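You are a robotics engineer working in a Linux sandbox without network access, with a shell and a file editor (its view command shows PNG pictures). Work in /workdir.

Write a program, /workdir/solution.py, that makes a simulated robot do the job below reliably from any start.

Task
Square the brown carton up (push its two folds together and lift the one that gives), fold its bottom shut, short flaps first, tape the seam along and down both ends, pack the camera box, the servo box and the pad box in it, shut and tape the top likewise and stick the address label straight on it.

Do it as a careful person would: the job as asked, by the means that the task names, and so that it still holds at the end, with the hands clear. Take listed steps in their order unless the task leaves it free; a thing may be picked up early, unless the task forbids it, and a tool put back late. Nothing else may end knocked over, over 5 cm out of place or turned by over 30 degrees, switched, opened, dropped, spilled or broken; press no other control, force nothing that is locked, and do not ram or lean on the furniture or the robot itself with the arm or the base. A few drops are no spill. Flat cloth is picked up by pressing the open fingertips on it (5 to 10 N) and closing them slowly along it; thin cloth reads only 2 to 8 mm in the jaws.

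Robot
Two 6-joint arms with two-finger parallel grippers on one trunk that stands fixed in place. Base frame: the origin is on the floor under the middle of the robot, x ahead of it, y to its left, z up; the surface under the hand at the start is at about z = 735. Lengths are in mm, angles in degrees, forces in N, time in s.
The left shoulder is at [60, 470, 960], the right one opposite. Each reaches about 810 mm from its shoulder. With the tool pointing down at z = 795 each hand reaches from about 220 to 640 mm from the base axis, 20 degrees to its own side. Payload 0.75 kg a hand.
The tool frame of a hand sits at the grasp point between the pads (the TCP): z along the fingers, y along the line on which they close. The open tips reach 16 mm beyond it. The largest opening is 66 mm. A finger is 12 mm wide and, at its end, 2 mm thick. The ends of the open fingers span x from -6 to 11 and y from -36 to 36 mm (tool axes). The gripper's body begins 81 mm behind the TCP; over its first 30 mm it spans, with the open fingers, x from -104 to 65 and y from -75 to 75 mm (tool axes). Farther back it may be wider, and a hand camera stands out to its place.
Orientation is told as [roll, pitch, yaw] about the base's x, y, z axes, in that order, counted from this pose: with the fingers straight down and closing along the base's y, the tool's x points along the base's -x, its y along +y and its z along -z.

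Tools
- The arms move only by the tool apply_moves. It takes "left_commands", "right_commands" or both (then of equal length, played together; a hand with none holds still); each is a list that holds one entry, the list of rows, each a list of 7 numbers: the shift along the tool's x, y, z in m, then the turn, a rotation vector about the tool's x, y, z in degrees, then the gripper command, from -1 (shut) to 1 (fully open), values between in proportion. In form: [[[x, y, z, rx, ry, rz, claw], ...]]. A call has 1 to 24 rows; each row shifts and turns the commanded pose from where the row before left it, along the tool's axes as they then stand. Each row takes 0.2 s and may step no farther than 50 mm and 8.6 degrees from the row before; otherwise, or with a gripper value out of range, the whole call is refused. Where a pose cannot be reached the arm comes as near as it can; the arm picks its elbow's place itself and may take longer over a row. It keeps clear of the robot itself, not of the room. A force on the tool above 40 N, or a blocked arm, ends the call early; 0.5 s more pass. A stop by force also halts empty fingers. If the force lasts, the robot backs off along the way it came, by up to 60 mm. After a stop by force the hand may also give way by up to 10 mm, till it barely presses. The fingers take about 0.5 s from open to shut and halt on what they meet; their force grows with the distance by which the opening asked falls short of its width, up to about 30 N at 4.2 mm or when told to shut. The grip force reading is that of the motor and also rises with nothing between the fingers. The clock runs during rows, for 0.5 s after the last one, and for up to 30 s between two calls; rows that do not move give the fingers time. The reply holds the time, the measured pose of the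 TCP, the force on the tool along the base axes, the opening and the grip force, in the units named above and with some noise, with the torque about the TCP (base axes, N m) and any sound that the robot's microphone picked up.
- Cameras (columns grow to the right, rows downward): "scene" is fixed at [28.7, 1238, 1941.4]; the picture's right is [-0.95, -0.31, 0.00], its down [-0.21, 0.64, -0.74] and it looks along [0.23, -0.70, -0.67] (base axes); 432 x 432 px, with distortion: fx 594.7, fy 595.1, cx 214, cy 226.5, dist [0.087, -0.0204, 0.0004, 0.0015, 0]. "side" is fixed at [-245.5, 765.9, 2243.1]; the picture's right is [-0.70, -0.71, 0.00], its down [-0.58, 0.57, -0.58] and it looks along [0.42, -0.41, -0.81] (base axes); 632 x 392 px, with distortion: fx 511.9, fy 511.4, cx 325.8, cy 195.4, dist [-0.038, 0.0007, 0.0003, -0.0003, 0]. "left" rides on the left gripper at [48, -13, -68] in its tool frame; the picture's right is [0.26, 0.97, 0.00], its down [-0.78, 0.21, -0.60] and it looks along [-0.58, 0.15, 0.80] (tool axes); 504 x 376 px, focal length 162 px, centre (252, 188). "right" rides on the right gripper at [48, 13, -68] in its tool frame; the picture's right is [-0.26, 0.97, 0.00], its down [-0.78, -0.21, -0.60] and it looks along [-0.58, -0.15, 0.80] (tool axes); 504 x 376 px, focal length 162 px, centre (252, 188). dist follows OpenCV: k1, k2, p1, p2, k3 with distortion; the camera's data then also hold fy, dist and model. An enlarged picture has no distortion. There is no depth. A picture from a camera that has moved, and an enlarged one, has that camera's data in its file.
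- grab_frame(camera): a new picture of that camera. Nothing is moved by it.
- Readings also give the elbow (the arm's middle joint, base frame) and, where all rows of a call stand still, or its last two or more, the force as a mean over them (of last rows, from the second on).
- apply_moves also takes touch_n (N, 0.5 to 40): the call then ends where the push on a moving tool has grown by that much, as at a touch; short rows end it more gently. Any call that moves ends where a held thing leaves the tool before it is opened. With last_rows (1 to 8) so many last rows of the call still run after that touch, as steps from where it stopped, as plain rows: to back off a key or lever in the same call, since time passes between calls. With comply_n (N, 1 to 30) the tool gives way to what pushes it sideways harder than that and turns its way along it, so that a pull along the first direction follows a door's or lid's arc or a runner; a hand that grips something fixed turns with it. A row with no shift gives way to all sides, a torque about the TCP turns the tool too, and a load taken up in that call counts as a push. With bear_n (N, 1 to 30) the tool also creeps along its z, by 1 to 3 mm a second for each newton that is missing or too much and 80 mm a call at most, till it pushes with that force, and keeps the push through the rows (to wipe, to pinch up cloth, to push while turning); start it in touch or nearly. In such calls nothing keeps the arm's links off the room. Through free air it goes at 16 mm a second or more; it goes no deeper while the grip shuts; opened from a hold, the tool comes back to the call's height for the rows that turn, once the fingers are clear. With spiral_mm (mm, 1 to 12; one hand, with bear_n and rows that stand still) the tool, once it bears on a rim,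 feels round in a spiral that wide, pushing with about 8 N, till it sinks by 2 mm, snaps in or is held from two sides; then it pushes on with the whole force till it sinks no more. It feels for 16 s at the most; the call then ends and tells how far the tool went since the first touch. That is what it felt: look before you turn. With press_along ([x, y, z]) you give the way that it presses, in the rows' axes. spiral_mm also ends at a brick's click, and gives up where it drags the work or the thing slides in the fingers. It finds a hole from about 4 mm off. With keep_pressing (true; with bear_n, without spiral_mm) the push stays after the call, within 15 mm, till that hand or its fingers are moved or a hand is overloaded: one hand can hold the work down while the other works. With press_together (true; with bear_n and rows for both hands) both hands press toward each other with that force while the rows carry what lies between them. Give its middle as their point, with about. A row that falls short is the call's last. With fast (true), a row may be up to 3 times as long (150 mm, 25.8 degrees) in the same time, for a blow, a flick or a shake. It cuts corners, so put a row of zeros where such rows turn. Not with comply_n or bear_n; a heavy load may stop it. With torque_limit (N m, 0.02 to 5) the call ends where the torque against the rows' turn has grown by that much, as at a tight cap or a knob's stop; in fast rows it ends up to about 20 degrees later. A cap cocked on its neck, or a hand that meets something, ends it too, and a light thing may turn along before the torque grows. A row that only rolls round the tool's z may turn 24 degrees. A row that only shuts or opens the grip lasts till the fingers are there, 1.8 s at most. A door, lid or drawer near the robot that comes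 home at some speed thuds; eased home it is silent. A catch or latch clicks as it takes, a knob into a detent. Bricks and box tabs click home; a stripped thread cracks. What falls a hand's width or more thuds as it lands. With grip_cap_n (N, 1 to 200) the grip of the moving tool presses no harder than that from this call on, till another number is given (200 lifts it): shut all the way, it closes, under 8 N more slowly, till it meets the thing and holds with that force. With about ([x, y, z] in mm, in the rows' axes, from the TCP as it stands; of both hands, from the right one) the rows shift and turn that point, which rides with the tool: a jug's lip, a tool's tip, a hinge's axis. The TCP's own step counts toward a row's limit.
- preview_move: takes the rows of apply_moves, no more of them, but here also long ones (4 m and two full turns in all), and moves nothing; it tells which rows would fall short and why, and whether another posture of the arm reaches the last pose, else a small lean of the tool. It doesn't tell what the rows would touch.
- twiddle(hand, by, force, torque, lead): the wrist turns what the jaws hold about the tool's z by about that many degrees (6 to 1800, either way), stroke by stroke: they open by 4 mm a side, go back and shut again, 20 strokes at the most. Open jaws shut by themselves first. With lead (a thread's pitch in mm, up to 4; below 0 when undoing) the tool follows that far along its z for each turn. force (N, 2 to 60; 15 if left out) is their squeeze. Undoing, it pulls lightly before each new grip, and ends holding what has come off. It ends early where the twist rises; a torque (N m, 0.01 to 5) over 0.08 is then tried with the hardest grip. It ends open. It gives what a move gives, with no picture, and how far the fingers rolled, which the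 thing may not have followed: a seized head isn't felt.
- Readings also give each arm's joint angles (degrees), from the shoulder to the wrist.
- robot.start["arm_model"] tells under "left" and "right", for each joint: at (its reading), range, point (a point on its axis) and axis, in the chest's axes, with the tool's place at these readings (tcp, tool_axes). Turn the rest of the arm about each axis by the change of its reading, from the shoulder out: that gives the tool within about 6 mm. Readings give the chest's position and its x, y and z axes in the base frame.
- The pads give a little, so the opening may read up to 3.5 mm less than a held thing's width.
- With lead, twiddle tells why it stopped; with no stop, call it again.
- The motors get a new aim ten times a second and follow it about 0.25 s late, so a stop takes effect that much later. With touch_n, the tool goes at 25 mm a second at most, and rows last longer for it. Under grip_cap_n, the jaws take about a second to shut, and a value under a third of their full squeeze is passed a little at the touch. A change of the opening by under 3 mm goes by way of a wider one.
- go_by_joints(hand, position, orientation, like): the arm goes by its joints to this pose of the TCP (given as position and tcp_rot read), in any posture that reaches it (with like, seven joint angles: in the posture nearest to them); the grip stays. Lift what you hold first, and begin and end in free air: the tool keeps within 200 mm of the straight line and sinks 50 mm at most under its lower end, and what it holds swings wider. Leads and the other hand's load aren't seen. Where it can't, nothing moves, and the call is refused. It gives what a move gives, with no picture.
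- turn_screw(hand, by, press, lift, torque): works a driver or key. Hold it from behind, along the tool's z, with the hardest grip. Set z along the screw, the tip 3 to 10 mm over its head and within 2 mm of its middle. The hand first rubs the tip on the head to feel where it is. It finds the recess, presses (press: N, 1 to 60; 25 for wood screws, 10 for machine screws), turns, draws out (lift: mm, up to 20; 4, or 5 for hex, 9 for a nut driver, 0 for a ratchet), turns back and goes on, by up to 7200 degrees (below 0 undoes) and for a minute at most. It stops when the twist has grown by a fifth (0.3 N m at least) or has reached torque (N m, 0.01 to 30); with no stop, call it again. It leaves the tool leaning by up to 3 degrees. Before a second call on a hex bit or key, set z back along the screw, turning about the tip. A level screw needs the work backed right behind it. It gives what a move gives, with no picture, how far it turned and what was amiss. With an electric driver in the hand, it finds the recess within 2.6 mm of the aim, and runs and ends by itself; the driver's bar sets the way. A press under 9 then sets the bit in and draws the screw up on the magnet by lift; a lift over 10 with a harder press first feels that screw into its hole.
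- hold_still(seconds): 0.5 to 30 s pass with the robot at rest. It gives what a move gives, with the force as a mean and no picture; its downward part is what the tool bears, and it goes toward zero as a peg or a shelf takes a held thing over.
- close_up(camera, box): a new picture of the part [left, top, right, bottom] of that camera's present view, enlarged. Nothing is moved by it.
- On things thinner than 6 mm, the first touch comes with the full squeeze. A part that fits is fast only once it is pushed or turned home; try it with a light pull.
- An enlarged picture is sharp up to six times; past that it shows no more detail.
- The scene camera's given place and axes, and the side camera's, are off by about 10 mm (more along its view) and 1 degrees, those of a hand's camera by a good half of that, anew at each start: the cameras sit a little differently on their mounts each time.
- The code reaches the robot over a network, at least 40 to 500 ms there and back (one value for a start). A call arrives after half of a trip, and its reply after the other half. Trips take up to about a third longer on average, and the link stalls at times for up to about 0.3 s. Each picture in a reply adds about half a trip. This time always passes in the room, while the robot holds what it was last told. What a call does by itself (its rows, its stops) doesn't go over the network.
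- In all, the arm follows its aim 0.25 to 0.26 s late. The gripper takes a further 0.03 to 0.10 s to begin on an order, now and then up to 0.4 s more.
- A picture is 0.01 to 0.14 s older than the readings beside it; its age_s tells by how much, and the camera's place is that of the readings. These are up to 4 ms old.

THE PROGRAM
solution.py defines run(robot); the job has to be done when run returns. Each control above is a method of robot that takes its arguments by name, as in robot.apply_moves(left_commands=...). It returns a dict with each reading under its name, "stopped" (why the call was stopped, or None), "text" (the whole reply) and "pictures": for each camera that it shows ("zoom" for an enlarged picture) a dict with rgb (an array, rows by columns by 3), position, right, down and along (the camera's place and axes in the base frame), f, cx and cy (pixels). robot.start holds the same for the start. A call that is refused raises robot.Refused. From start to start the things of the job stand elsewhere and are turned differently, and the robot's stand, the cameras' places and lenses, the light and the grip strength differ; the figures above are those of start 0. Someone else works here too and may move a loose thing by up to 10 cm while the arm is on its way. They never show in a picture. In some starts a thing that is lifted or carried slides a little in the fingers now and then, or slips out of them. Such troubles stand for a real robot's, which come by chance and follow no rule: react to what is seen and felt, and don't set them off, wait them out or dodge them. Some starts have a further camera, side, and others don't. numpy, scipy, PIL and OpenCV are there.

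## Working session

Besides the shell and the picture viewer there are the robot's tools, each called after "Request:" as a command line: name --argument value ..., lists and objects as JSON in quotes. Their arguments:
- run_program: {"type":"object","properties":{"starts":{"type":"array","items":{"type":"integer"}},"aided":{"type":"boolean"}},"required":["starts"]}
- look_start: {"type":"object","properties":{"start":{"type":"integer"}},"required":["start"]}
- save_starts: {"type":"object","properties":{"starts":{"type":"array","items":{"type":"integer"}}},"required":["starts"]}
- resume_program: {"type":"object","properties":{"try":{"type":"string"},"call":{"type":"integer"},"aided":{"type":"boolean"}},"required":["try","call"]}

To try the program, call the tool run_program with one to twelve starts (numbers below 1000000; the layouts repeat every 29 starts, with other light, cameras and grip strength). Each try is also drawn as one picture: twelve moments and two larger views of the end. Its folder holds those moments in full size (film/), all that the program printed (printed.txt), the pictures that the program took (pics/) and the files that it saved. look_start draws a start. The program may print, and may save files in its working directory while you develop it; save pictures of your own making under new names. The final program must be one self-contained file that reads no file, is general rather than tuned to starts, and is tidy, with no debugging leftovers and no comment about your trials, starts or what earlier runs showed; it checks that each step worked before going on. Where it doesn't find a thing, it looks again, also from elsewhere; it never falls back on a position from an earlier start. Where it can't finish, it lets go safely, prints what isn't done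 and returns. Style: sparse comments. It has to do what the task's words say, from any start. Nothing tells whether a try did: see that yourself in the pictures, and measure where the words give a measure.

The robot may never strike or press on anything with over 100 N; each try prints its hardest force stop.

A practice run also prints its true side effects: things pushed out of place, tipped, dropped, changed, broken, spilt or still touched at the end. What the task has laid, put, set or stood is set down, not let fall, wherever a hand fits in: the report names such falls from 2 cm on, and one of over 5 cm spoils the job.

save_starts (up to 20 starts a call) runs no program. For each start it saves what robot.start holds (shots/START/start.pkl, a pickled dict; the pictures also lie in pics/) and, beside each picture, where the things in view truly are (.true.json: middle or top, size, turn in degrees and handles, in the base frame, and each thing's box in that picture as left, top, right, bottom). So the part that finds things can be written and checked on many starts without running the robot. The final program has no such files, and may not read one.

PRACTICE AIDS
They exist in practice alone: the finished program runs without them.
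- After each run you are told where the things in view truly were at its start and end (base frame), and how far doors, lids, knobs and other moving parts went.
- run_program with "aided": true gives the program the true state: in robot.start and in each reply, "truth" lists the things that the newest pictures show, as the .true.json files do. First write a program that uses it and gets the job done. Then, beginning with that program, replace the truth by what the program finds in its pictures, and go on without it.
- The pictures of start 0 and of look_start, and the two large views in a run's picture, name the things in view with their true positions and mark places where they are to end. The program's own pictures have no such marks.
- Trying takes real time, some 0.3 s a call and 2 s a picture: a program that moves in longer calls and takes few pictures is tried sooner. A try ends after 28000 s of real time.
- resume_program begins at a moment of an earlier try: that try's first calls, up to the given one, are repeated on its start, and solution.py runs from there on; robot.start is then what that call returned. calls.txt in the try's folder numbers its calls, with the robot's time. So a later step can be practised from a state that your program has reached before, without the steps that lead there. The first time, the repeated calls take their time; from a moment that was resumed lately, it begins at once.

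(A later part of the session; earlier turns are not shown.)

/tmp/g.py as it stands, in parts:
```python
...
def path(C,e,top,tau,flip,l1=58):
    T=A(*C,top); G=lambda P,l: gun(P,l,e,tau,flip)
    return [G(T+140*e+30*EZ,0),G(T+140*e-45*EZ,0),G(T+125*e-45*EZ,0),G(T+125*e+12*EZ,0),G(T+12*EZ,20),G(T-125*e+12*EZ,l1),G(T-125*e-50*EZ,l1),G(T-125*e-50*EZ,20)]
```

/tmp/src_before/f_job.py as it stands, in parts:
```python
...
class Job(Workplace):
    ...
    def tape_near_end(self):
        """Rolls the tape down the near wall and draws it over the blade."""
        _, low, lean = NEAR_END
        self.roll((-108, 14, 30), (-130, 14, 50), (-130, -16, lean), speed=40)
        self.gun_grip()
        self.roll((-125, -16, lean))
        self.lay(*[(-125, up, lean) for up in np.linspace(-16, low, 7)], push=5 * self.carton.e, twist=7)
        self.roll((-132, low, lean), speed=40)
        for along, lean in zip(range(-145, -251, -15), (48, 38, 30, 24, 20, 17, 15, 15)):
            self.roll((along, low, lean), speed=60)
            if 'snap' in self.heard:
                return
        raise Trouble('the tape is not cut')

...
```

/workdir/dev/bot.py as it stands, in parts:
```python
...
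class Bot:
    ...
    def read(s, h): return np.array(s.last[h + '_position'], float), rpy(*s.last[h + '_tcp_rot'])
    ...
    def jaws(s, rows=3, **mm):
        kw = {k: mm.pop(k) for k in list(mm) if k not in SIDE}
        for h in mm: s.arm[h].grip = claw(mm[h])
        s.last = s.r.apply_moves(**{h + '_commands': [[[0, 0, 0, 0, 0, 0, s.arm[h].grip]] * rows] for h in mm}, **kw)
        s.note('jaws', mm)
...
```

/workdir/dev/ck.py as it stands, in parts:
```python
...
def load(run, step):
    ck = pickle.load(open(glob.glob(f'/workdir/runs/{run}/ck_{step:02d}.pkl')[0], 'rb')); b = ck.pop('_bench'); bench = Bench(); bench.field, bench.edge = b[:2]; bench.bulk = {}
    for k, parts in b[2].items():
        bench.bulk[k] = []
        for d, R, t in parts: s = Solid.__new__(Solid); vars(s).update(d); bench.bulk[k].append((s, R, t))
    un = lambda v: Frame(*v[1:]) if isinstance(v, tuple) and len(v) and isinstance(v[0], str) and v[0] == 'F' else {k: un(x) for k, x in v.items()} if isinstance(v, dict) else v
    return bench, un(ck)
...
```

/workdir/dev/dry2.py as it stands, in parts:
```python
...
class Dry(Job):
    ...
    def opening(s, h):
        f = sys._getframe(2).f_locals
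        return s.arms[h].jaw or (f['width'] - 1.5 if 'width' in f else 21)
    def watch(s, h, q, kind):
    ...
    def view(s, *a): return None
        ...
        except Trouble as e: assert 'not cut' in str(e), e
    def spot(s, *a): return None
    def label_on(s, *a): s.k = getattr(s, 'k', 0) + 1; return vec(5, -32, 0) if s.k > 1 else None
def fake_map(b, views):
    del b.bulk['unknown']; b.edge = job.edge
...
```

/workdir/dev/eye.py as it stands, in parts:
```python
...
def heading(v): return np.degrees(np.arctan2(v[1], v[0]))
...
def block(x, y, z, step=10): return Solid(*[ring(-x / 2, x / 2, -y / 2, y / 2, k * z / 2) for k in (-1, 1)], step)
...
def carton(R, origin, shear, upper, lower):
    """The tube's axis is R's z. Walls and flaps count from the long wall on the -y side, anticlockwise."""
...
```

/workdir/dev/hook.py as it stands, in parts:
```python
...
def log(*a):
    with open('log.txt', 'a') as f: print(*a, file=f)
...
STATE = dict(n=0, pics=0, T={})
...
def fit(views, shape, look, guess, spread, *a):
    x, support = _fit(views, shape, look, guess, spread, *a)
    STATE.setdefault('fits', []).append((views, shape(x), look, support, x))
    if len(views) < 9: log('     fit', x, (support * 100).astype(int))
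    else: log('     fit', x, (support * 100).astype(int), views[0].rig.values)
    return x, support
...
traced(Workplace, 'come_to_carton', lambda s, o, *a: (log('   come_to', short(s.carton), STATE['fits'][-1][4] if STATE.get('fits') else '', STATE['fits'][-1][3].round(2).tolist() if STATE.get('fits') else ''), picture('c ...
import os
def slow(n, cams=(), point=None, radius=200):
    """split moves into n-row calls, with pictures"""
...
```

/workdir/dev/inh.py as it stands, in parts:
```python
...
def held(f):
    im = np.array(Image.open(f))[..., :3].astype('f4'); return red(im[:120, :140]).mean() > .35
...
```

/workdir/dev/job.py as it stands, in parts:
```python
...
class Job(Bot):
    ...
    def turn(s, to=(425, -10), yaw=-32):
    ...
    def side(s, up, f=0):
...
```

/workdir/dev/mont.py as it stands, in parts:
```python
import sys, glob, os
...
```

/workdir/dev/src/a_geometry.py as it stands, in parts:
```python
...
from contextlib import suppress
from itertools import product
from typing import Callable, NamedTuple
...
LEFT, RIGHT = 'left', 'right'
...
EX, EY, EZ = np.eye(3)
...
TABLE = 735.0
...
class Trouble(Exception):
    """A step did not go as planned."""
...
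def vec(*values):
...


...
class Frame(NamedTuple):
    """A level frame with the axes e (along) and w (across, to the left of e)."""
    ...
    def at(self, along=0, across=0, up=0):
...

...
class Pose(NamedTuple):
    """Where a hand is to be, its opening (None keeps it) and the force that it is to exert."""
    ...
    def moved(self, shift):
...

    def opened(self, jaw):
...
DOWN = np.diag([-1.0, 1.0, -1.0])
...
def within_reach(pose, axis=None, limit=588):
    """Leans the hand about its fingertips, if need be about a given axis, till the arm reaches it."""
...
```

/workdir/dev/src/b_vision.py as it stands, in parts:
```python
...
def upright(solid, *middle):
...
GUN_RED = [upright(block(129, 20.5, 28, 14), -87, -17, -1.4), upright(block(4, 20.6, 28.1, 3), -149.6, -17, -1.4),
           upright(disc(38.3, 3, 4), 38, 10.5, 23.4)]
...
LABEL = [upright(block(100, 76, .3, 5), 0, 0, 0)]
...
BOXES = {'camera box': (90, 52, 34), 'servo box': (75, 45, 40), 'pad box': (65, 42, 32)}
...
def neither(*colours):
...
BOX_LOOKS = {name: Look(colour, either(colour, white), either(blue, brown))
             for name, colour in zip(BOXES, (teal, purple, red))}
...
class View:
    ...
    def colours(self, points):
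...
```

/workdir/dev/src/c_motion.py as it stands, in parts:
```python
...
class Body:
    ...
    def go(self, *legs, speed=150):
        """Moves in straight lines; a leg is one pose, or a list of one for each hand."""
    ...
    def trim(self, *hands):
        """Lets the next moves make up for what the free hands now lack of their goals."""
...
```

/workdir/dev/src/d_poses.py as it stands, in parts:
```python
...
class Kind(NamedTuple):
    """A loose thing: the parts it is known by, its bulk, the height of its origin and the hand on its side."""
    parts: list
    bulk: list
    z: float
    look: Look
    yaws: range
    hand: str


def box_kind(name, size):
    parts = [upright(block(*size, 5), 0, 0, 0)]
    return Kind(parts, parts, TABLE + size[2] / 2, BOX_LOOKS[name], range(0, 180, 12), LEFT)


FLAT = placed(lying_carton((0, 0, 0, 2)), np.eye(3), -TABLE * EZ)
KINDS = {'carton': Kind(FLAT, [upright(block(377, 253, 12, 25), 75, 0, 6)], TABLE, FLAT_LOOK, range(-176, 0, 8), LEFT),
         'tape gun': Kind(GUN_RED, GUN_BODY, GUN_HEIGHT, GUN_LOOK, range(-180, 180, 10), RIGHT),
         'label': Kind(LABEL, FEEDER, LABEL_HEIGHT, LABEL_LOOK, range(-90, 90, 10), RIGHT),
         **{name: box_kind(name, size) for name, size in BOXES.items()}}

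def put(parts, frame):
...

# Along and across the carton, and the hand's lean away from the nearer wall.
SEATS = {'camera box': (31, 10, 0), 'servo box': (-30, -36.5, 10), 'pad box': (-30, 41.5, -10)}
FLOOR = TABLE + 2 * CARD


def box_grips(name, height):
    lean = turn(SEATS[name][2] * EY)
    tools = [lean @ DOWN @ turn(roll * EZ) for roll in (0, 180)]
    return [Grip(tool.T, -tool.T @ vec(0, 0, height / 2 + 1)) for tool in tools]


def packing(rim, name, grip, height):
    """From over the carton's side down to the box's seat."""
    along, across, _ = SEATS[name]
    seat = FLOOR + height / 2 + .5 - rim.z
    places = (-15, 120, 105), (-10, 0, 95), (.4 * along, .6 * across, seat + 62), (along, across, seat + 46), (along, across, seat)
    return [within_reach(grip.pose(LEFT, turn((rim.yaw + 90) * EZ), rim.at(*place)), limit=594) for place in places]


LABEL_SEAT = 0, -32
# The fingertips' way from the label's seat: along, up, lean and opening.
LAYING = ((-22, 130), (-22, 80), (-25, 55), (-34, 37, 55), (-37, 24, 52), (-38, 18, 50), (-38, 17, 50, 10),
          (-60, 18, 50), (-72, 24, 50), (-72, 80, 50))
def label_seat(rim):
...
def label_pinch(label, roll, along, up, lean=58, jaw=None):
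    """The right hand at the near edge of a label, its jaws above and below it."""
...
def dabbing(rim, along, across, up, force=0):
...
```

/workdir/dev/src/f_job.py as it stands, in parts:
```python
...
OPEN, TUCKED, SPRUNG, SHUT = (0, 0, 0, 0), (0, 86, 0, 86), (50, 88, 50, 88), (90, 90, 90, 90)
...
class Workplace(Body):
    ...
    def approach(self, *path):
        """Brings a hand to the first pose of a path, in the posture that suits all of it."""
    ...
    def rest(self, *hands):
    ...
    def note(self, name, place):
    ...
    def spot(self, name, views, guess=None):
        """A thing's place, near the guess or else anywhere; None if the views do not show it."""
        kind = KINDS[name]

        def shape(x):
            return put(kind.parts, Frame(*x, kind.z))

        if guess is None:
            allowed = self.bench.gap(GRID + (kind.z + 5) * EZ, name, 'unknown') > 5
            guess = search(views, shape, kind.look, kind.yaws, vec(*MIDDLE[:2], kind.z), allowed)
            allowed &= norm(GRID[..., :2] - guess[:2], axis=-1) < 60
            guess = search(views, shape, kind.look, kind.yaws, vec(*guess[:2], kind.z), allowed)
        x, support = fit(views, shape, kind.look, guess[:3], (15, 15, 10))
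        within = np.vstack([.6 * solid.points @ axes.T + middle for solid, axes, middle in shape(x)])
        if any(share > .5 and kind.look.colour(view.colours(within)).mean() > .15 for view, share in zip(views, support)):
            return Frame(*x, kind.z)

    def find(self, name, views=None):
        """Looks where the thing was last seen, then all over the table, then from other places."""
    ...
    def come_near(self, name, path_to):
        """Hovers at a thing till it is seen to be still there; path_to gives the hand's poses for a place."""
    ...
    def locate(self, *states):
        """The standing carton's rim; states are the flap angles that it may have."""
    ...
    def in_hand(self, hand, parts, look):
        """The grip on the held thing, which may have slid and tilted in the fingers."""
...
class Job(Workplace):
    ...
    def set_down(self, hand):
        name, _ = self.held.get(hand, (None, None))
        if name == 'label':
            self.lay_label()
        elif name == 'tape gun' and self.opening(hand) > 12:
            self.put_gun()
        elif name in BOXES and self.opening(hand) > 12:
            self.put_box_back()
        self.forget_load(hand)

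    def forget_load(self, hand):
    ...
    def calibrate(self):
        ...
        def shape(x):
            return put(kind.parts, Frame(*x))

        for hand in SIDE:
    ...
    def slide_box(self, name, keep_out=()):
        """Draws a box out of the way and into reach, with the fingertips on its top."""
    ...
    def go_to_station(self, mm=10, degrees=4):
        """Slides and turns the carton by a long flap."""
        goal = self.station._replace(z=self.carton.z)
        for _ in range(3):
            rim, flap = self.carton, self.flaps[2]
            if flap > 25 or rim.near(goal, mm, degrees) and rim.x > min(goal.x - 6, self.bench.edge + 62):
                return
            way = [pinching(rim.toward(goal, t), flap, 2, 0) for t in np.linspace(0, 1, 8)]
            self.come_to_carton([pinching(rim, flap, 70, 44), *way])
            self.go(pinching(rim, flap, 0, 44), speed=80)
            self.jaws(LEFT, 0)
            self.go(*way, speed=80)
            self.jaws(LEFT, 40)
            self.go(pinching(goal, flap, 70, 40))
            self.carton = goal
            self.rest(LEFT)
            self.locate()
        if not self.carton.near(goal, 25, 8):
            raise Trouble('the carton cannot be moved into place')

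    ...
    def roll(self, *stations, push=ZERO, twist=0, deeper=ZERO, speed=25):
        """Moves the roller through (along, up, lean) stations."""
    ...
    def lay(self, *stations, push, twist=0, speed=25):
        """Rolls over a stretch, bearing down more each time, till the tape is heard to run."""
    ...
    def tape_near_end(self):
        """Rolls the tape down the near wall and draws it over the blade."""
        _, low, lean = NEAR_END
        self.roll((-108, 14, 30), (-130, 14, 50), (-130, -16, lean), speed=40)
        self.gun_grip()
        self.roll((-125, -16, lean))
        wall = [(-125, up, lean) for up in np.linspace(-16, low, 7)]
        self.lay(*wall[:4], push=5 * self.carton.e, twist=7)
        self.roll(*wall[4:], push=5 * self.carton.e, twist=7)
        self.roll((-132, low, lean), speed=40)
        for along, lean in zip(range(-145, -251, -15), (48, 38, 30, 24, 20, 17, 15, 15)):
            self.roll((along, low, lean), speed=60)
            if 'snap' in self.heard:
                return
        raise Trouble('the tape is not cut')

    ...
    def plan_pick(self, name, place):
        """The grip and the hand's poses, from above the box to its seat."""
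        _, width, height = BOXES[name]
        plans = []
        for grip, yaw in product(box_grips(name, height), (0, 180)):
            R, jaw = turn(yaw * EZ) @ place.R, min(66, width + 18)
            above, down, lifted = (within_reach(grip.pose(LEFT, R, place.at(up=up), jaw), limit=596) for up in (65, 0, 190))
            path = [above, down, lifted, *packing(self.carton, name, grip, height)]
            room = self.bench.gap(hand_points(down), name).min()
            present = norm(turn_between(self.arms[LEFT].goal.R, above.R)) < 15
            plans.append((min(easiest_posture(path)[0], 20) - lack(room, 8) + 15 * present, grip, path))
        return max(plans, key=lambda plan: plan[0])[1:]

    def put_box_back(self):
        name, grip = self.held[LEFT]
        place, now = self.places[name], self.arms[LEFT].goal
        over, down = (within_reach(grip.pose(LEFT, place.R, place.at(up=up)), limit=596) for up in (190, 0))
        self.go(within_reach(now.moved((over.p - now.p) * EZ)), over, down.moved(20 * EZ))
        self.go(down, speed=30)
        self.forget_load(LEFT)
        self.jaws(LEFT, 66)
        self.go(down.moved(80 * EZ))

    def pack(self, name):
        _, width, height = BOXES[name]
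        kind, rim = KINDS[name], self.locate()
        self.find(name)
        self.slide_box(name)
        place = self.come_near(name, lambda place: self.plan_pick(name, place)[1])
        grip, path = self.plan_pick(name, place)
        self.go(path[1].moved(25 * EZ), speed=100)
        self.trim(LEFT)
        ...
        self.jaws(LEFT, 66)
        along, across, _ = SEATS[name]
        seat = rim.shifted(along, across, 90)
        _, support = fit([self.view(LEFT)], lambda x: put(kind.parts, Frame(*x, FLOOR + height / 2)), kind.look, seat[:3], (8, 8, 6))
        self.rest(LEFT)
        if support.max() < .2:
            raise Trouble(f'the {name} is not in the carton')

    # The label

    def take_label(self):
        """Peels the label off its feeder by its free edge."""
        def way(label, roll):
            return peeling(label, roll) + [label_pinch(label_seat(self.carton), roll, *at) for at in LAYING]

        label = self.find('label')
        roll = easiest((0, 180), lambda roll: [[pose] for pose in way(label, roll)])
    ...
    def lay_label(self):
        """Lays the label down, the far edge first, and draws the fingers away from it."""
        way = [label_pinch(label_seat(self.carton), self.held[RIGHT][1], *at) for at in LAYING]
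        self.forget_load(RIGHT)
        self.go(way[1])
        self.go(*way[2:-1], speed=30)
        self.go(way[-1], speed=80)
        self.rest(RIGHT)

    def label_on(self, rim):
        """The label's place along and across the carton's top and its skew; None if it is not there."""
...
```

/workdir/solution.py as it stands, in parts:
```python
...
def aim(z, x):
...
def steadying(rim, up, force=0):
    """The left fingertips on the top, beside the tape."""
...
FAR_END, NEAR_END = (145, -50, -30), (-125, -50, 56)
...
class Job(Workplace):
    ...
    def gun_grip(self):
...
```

View /tmp/m.png

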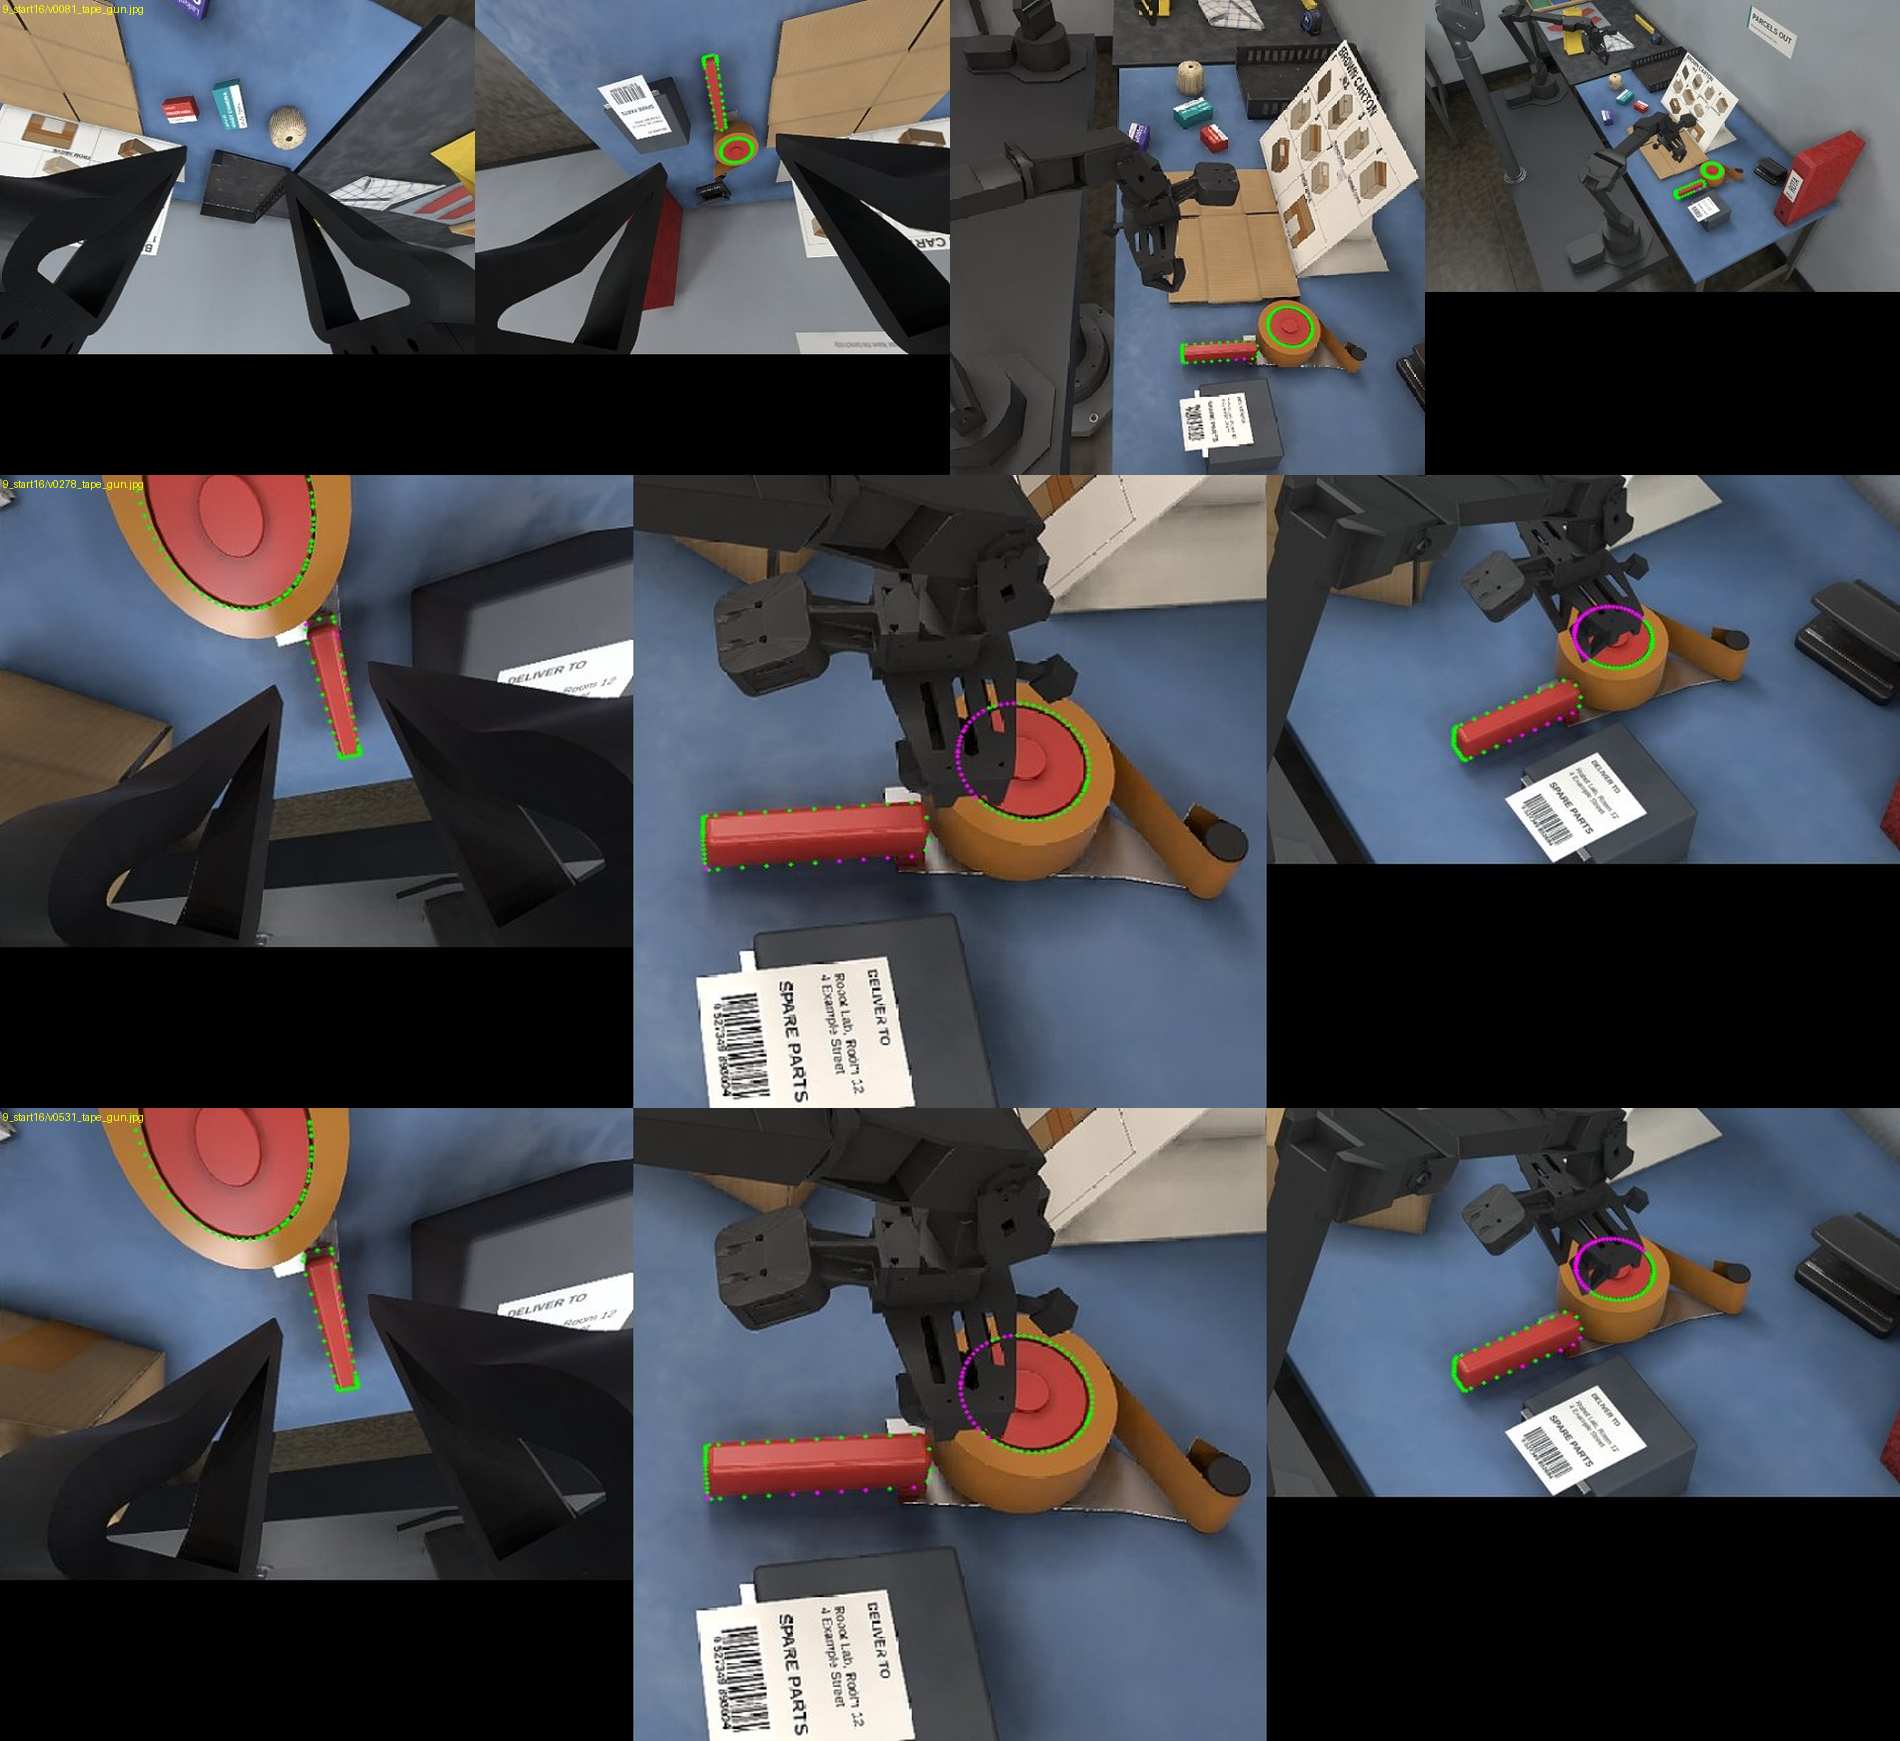

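```bash
cd /workdir && cat > /tmp/e2.py <<'E'
import sys; sys.path.insert(0,'dev'); from sub import sub
# undo the split of the near end for now
sub('f', '''        wall = [(-125, up, lean) for up in np.linspace(-16, low, 7)]
        self.lay(*wall[:4], push=5 * self.carton.e, twist=7)
        self.roll(*wall[4:], push=5 * self.carton.e, twist=7)
''', '''        self.lay(*[(-125, up, lean) for up in np.linspace(-16, low, 7)], push=5 * self.carton.e, twist=7)
''')
# kinds with several shapes
sub('d', '''    """A loose thing: the parts it is known by, its bulk, the height of its origin and the hand on its side."""
    parts: list
''', '''    """A loose thing: its shape for each way it may lie, its bulk, its origin's height and the hand on its side."""
    shapes: list
''')
sub('d', '''def box_kind(name, size):
    parts = [upright(block(*size, 5), 0, 0, 0)]
    return Kind(parts, parts, TABLE + size[2] / 2, BOX_LOOKS[name], range(0, 180, 12), LEFT)
''', '''def box_kind(name, length, width, height):
    flat = [upright(block(length, width, height, 5), 0, 0, 0)]
    on_edge = [upright(block(length, height, width, 5), 0, 0, (width - height) / 2)]
    return Kind([flat, on_edge], flat, TABLE + height / 2, BOX_LOOKS[name], range(0, 180, 12), LEFT)
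''')
sub('d', "Kind(FLAT, [", "Kind([FLAT], [")
sub('d', "Kind(GUN_RED, ", "Kind([GUN_RED], ")
sub('d', "Kind(LABEL, ", "Kind([LABEL], ")
sub('d', "box_kind(name, size) for", "box_kind(name, *size) for")
sub('f', '''        def shape(x):
            return put(kind.parts, Frame(*x, kind.z))
''', '''        def shape(x, parts=kind.shapes[0]):
            return put(parts, Frame(*x, kind.z))
''')
sub('f', '''        x, support = fit(views, shape, kind.look, guess[:3], (15, 15, 10))
        within = np.vstack([.6 * solid.points @ axes.T + middle for solid, axes, middle in shape(x)])
        if any(share > .5 and kind.look.colour(view.colours(within)).mean() > .15 for view, share in zip(views, support)):
            return Frame(*x, kind.z)
''', '''        for parts in kind.shapes:
            x, support = fit(views, lambda x: shape(x, parts), kind.look, guess[:3], (15, 15, 10))
            within = np.vstack([.6 * solid.points @ axes.T + middle for solid, axes, middle in shape(x, parts)])
            if any(kind.look.colour(view.colours(within)).mean() > .15 for view in compress(views, support > .5)):
                return Frame(*x, kind.z)
''')
sub('a', 'from itertools import product', 'from itertools import compress, product')
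sub('f', "            return put(kind.parts, Frame(*x))\n", "            return put(FLAT, Frame(*x))\n")
sub('d', '''# Along and across the carton, and the hand's lean away from the nearer wall.
SEATS = {'camera box': (31, 10, 0), 'servo box': (-30, -36.5, 10), 'pad box': (-30, 41.5, -10)}
''', '''# A box's inner face along the carton, its middle across it, and the hand's lean away from the nearer wall.
SEATS = {'camera box': (5, 10, 0), 'servo box': (-7.5, -36.5, 10), 'pad box': (-9, 41.5, -10)}
''')
sub('d', '''def box_grips(name, height):
    lean = turn(SEATS[name][2] * EY)
''', '''def box_grips(name):
    lean, height = turn(SEATS[name][2] * EY), BOXES[name][2]
''')
sub('d', '''def packing(rim, name, grip, height):
    """From over the carton's side down to the box's seat."""
    along, across, _ = SEATS[name]
    seat = FLOOR + height / 2 + .5 - rim.z
''', '''def packing(rim, name, grip, width):
    """From over the carton's side down to the box's seat."""
    face, across, _ = SEATS[name]
    along, seat = face + np.sign(face) * width / 2, FLOOR + BOXES[name][2] / 2 + .5 - rim.z
''')
sub('f', 'product(box_grips(name, height), (0, 180))', 'product(box_grips(name), (0, 180))')
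sub('f', '''        _, width, height = BOXES[name]
        plans = []
''', '''        width, plans = BOXES[name][1], []
''')
sub('f', 'path = [above, down, lifted, *packing(self.carton, name, grip, height)]', 'path = [above, down, lifted, *packing(self.carton, name, grip, width)]')
sub('f', '''        self.forget_load(LEFT)
        self.jaws(LEFT, 66)
        self.go(down.moved(80 * EZ))
''', '''        self.forget_load(LEFT)
        self.note(name, place)
        self.jaws(LEFT, 66)
        self.go(down.moved(80 * EZ))
''')
s = open('dev/src/f_job.py').read(); a = s.index('    def pack(self'); b = s.index('    # The label')
open('dev/src/f_job.py', 'w').write(s[:a] + '''    def grip_box(self, name):
        """Grips a box, which may have fallen on its edge; returns the hand's pose above and the box's shape."""
        self.find(name)
        self.slide_box(name)
        place = self.come_near(name, lambda place: self.plan_pick(name, place)[1])
        grip, (_, down, lifted, *_) = self.plan_pick(name, place)
        self.go(down.moved(25 * EZ), speed=100)
        self.trim(LEFT)
        self.go(down, speed=50)
        misses = np.abs(vec(*BOXES[name][1:]) - 1.5 - self.jaws(LEFT, 0))
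        if misses.min() > 5:
            self.jaws(LEFT, down.jaw)
            raise Trouble(f'the {name} is not between the fingers')
        self.held[LEFT], self.places[name] = (name, grip), place._replace(yaw=heading((down.R @ grip.R)[:, 0]))
        del self.bench.bulk[name]
        return lifted.opened(0), KINDS[name].shapes[misses.argmin()]

    def is_packed(self, name):
        """Looks down into the carton for the box's colour."""
        rim = self.carton
        self.approach(peering(rim))
        floor = vec(*[rim.at(*at, FLOOR + 32 - rim.z) for at in product(range(-100, 101, 5), range(-65, 66, 5))])
        share = KINDS[name].look.colour(self.view(LEFT).colours(floor)).mean()
        self.rest(LEFT)
        return share > .012

    def pack(self, name):
        rim, look = self.locate(), KINDS[name].look
        if name not in self.bench.bulk and self.is_packed(name):
            return
        lifted, parts = self.grip_box(name)
        width = 2 * parts[0][0].half[1]
        way = packing(rim, name, self.held[LEFT][1], width)
        self.go(lifted, *way[:2])
        self.go(way[2], speed=80)
        way = packing(rim, name, self.in_hand(LEFT, parts, look._replace(outside=neither(look.inside, black))), width)
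        self.go(way[3], speed=60)
        self.trim(LEFT)
        self.go(way[4], speed=40)
        self.jaws(LEFT, width + 5)
        self.forget_load(LEFT)
        self.go(*way[3:0:-1], speed=100)
        if not self.is_packed(name):
            raise Trouble(f'the {name} is not in the carton')

''' + s[b:])
sub('d', '''LABEL_SEAT = 0, -32
''', '''def peering(rim):
    return within_reach(Pose(LEFT, rim.at(-10, 0, 115), turn((rim.yaw + 90) * EZ) @ DOWN, 66))


LABEL_SEAT = 0, -32
''')
# label pinned by the other hand
sub('f', '''        """Lays the label down, the far edge first, and draws the fingers away from it."""
        way = [label_pinch(label_seat(self.carton), self.held[RIGHT][1], *at) for at in LAYING]
        self.forget_load(RIGHT)
        self.go(way[1])
        self.go(*way[2:-1], speed=30)
        self.go(way[-1], speed=80)
        self.rest(RIGHT)
''', '''        """Lays the label down, the far edge first, and pins it while the fingers come away from its glue."""
        rim, pin = self.carton, (LABEL_SEAT[0] + 34, LABEL_SEAT[1] + 8)
        way = [label_pinch(label_seat(rim), self.held[RIGHT][1], *at) for at in LAYING]
        self.forget_load(RIGHT)
        self.go(way[1])
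        self.go(*way[2:6], speed=30)
        self.approach(dabbing(rim, pin[0] + 20, 40, 60), dabbing(rim, *pin, 0))
        self.go(dabbing(rim, *pin, 14), speed=100)
        self.go(dabbing(rim, *pin, 2), dabbing(rim, *pin, -1, 13), speed=40)
        self.go(*way[6:-1], speed=30)
        self.go(way[-1], speed=80)
        self.go(dabbing(rim, *pin, 14), dabbing(rim, pin[0] + 20, 40, 60), speed=80)
        self.rest()
''')
sub('f', '''            self.lay_label()
        place = self.label_on(rim)
''', '''            self.lay_label()
            rim = self.locate(SHUT)
        place = self.label_on(rim)
''')
sub('f', '''            self.rest(LEFT)
            place = self.label_on(rim)
''', '''            self.rest(LEFT)
            place = self.label_on(self.locate(SHUT))
''')
E
python3 /tmp/e2.py && sed -n 60,100p dev/dry2.py && grep -n "kind.parts\|\.parts" dev/src/*.py dev/hook.py dev/dry2.py
```

```text
    del b.bulk['unknown']; b.edge = job.edge
    b.bulk['sheet'] = [upright(block(100, 380, 250, 100), max(job.edge + 500, 780), 0, 860)]
    if job.tw: b.bulk['twine'] = [upright(disc(40, 70), *job.tw[:2], 770)]
Bench.map = fake_map
EXPECT = {('grip_gun', 'tape gun'), ('lower_gun', 'tape gun'), ('slide_box', 'box'), ('pack', 'box'), ('take_label', 'label')}
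for n in map(int, sys.argv[1:]):
    job = Dry(n); out = []
    for i, (name, step, *args) in enumerate(job.steps()):
        before = dict(job.places); job.worst = {}
        try: step(*args)
        except Trouble as e: out.append(f'{i} TROUBLE {e} {[f"{f.name}:{f.lineno}" for f in traceback.extract_tb(e.__traceback__)][1:3]}'); break
        moved = [f'{k.split()[0]}->({v.x:.0f},{v.y:.0f})' for k, v in job.places.items() if k in before and not v.near(before[k], 3, 2)]
        w = [f'{"/".join(k)}={v:.0f}' for k, v in job.worst.items() if not (k[2] == 'go' and any(k[0] == a and b in k[3] for a, b in EXPECT))]
        if moved or w: out.append(f'{i} ' + ' '.join(moved + w))
    print(f'## {n} edge {job.edge:.0f} station {job.station[:3]} {job.t:.0f}s | ' + ' | '.join(out), flush=True)
```

```bash
cd /workdir && cat > /tmp/e3.py <<'E'
import sys; sys.path.insert(0,'dev'); from sub import sub
sub('f', '''        rim = self.carton
        self.approach(peering(rim))
        floor =''', '''        rim = self.carton
        floor =''')
sub('f', '''        if name not in self.bench.bulk and self.is_packed(name):
            return
''', '''        if name not in self.bench.bulk:
            self.approach(peering(rim))
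            if self.is_packed(name):
                return
''')
sub('f', '''        self.go(*way[3:0:-1], speed=100)
''', '''        self.go(*way[3:1:-1], way[1].opened(66), speed=100)
''')
sub('dev/dry2.py', '''(f['width'] - 1.5 if 'width' in f else 21)''', '''(BOXES[f['name']][1] - 1.5 if f.get('name') in BOXES else 21)''')
sub('dev/dry2.py', '''    def spot(s, *a): return None
''', '''    def spot(s, *a): return None
    def is_packed(s, name): s.rest(LEFT); return True
''')
sub('dev/dry2.py', "('pack', 'box'),", "('pack', 'box'), ('grip_box', 'box'),")
sub('dev/hook.py', '''import os
''', '''_ip = Job.is_packed
def is_packed(self, name):
    rim = self.carton; v = self.view(LEFT); floor = vec(*[rim.at(*at, FLOOR + 32 - rim.z) for at in product(range(-100, 101, 5), range(-65, 66, 5))])
    log('   packed shares', name, {k: round(float(KINDS[k].look.colour(v.colours(floor)).mean()), 3) for k in BOXES}); Image.fromarray(v.rgb.astype('u1')).save('v%04d_packed.jpg' % STATE['n'])
    view, self.view = self.view, lambda hand: v
    try: return _ip(self, name)
    finally: del self.view
Job.is_packed = is_packed
import os
''')
E
python3 /tmp/e3.py && timeout 550 python3 dev/dry2.py 9 16 2>&1 | cut -c1-900
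```

```text
## 9 edge 335 station (np.float64(399.47516511980706), np.float64(-17.104660410364687), np.float64(-37.86989764584402)) 616s | 1 tape->(523,-193) | 2 carton->(470,180) camera->(404,476) servo->(496,516) pad->(606,390) | 17 tape->(556,-152) lay/r/go/robot=2 tape_near_end/r/go/robot=0 tape_near_end/r/go/slab=-6 put_gun/r/go/slab=-4
## 16 edge 235 station (np.float64(379.60405284236725), np.float64(-27.203037850243106), np.float64(-36.83765295427829)) 600s | 2 carton->(390,120) camera->(487,352) servo->(324,345) pad->(580,282) | 3 bend_past_square/l/go/twine=1 | 17 lay/r/go/robot=2 tape_near_end/r/go/robot=0 tape_near_end/r/go/slab=-28 put_gun/r/go/slab=-24 | 18 lay_label/r/go/robot=1
```

```bash
cd /workdir && tail -3 runs/089_start16/solution.py && python3 -c "import pickle;print(pickle.load(open('runs/089_start16/ck_17.pkl','rb'))['_n'])" && cp runs/089_start16/solution.py solution.py && cat >> solution.py <<'E'
LAST, RETRY, RESUME = 17, 0, '/workdir/runs/089_start16/ck_17.pkl'
def peek(self, tag):
    rim = self.carton
    ims = [self.view(LEFT).rgb] + [v.rgb for v in self.look(rim.at(-113, 0, -20), 90, ())]
    Image.fromarray(np.hstack([cv2.resize(np.clip(im, 0, 255).astype('u1'), (int(im.shape[1] * 600 / im.shape[0]), 600)) for im in ims])).save('s%04d_%s.jpg' % (STATE['n'], tag), quality=90)
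def near(self):
    rim = self.carton
    _, low, lean = NEAR_END
    self.roll((-108, 14, 30), (-130, 14, 50), (-130, -16, lean), speed=40)
    self.gun_grip()
    self.roll((-125, -16, lean))
    self.roll(*[(-125, up, lean) for up in np.linspace(-16, low, 7)], push=5 * self.carton.e, twist=7)
    self.go(steadying(rim, 0), steadying(rim, 60).moved(60 * rim.w))
    self.rest(LEFT)
    p = rim.at(-120, 150, 15); R = aim(rim.at(-118, 0, -25) - p, EZ)
    self.approach(Pose(LEFT, p, turn(-15 * rim.e * 0) @ R, 66))
    peek(self, 'laid')
    self.roll((-132, low, lean), speed=40)
    peek(self, 'off')
    self.heard.clear()
    for along, lean in zip(range(-145, -251, -15), (48, 38, 30, 24, 20, 17, 15, 15)):
        self.roll((along, low, lean), speed=60)
        peek(self, 'cut')
        if 'snap' in self.heard: break
    raise Trouble('enough')
Job.tape_near_end = near
E
```

```text
        pickle.dump(ck, open('ck_%02d.pkl' % (i + 1), 'wb'))
    log('===== END call %d, %.0fs' % (STATE['n'], job.reply['time_s']))
LAST, RETRY, RESUME = 20, 1, None
521
```

Request:
resume_program --try "089_start16" --call 521 --aided true

```text
start 16: the program ran to its end; ended at 767 s after 28 calls; force stops 1, the hardest at 40 N; side effects: pk gun is still touched; picture: runs/092_start16/film.png
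truly, at the start (base frame, mm): camera box middle [433.0, 341.0, 752.0], turned -151.0 degrees; brown carton inside top [424.0, 24.0, 813.0], turned -91.0 degrees; servo box middle [288.0, 236.0, 755.0], turned -103.0 degrees; pad box middle [475.0, 235.0, 751.0], turned 114.0 degrees; address label middle [397.0, -483.0, 810.0], turned -88.0 degrees; brown carton left bottom flap middle [384.0, 60.0, 743.0], turned to 0.0 degrees (shut 90.0, open 0.0); brown carton left wall middle [469.0, 59.0, 743.0], turned to 2.0 degrees (shut 90.0, open 0.0); brown carton front bottom flap middle [380.0, 25.0, 737.0], turned to 0.0 degrees (shut 90.0, open 0.0); brown carton left top flap middle [554.0, 58.0, 743.0], turned to 0.0 degrees (shut 90.0, open 0.0); brown carton back bottom flap middle [378.0, -125.0, 746.0], turned to 0.0 degrees (shut 90.0, open 0.0); brown carton right bottom flap middle [382.0, -160.0, 739.0], turned to -0.0 degrees (shut 90.0, open 0.0); brown carton front top flap middle [557.0, 23.0, 737.0], turned to 0.0 degrees (shut 90.0, open 0.0); ball of twine middle [435.0, 470.0, 770.0], turned -90.0 degrees; brown carton back wall middle [467.0, -126.0, 746.0], turned to 178.0 degrees (shut 90.0, open 0.0); brown carton right wall middle [467.0, -161.0, 739.0], turned to 2.0 degrees (shut 90.0, open 0.0); leaflet middle [691.0, 29.0, 868.0], turned -89.0 degrees
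truly, at the end (base frame, mm): brown carton middle [456.0, 76.0, 737.0], turned -89.0 degrees; camera box middle [407.0, -45.0, 765.0], turned -128.0 degrees; brown carton inside top [412.0, 75.0, 813.0], turned -89.0 degrees; servo box middle [325.0, -46.0, 766.0], turned -128.0 degrees; pad box middle [378.0, 25.0, 763.0], turned 53.0 degrees; address label middle [397.0, -483.0, 810.0], turned -88.0 degrees; red tape gun middle [480.0, -286.0, 1047.0], turned 43.0 degrees; brown carton back wall middle [458.0, -74.0, 746.0], turned to 178.0 degrees (shut 90.0, open 0.0); brown carton right wall middle [459.0, -109.0, 739.0], turned to 2.0 degrees (shut 90.0, open 0.0); brown carton back top flap middle [547.0, -73.0, 746.0], turned to 0.0 degrees (shut 90.0, open 0.0); brown carton back bottom flap middle [369.0, -75.0, 746.0], turned to 0.5 degrees (shut 90.0, open 0.0); brown carton left wall middle [456.0, 111.0, 743.0], turned to 2.0 degrees (shut 90.0, open 0.0); brown carton front top flap middle [545.0, 77.0, 737.0], turned to 0.1 degrees (shut 90.0, open 0.0); brown carton right top flap middle [543.0, -108.0, 739.0], turned to -0.0 degrees (shut 90.0, open 0.0); brown carton front bottom flap middle [368.0, 75.0, 737.0], turned to 0.1 degrees (shut 90.0, open 0.0); brown carton right bottom flap middle [374.0, -110.0, 739.0], turned to -0.1 degrees (shut 90.0, open 0.0)
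truly, parts that move: brown carton left bottom flap turns from 90 (shut) to 0 (open) degrees: 0 at the start, 0 to 0.3 on the way, 0.3 at the end; brown carton left wall turns from 90 (shut) to 0 (open) degrees: 2 at the start, 2 to 92.5 on the way, 2 at the end; brown carton front bottom flap turns from 90 (shut) to 0 (open) degrees: 0 at the start, 0 to 0.1 on the way, 0.1 at the end; brown carton left top flap turns from 90 (shut) to 0 (open) degrees: 0 at the start, 0 to 0 on the way, 0 at the end; brown carton back bottom flap turns from 90 (shut) to 0 (open) degrees: 0 at the start, 0 to 0.5 on the way, 0.5 at the end; brown carton right bottom flap turns from 90 (shut) to 0 (open) degrees: -0 at the start, -0.1 to -0 on the way, -0.1 at the end; brown carton front top flap turns from 90 (shut) to 0 (open) degrees: 0 at the start, 0 to 0.1 on the way, 0.1 at the end; brown carton back wall turns from 90 (shut) to 0 (open) degrees: 178 at the start, 87.5 to 178 on the way, 178 at the end
```

```bash
cd /workdir && python3 dev/mont.py 1 1900 $(for s in 1 4 16 10; do ls runs/089_start$s/v*label.jpg | tail -1; done)
```

```text
(no output)
```

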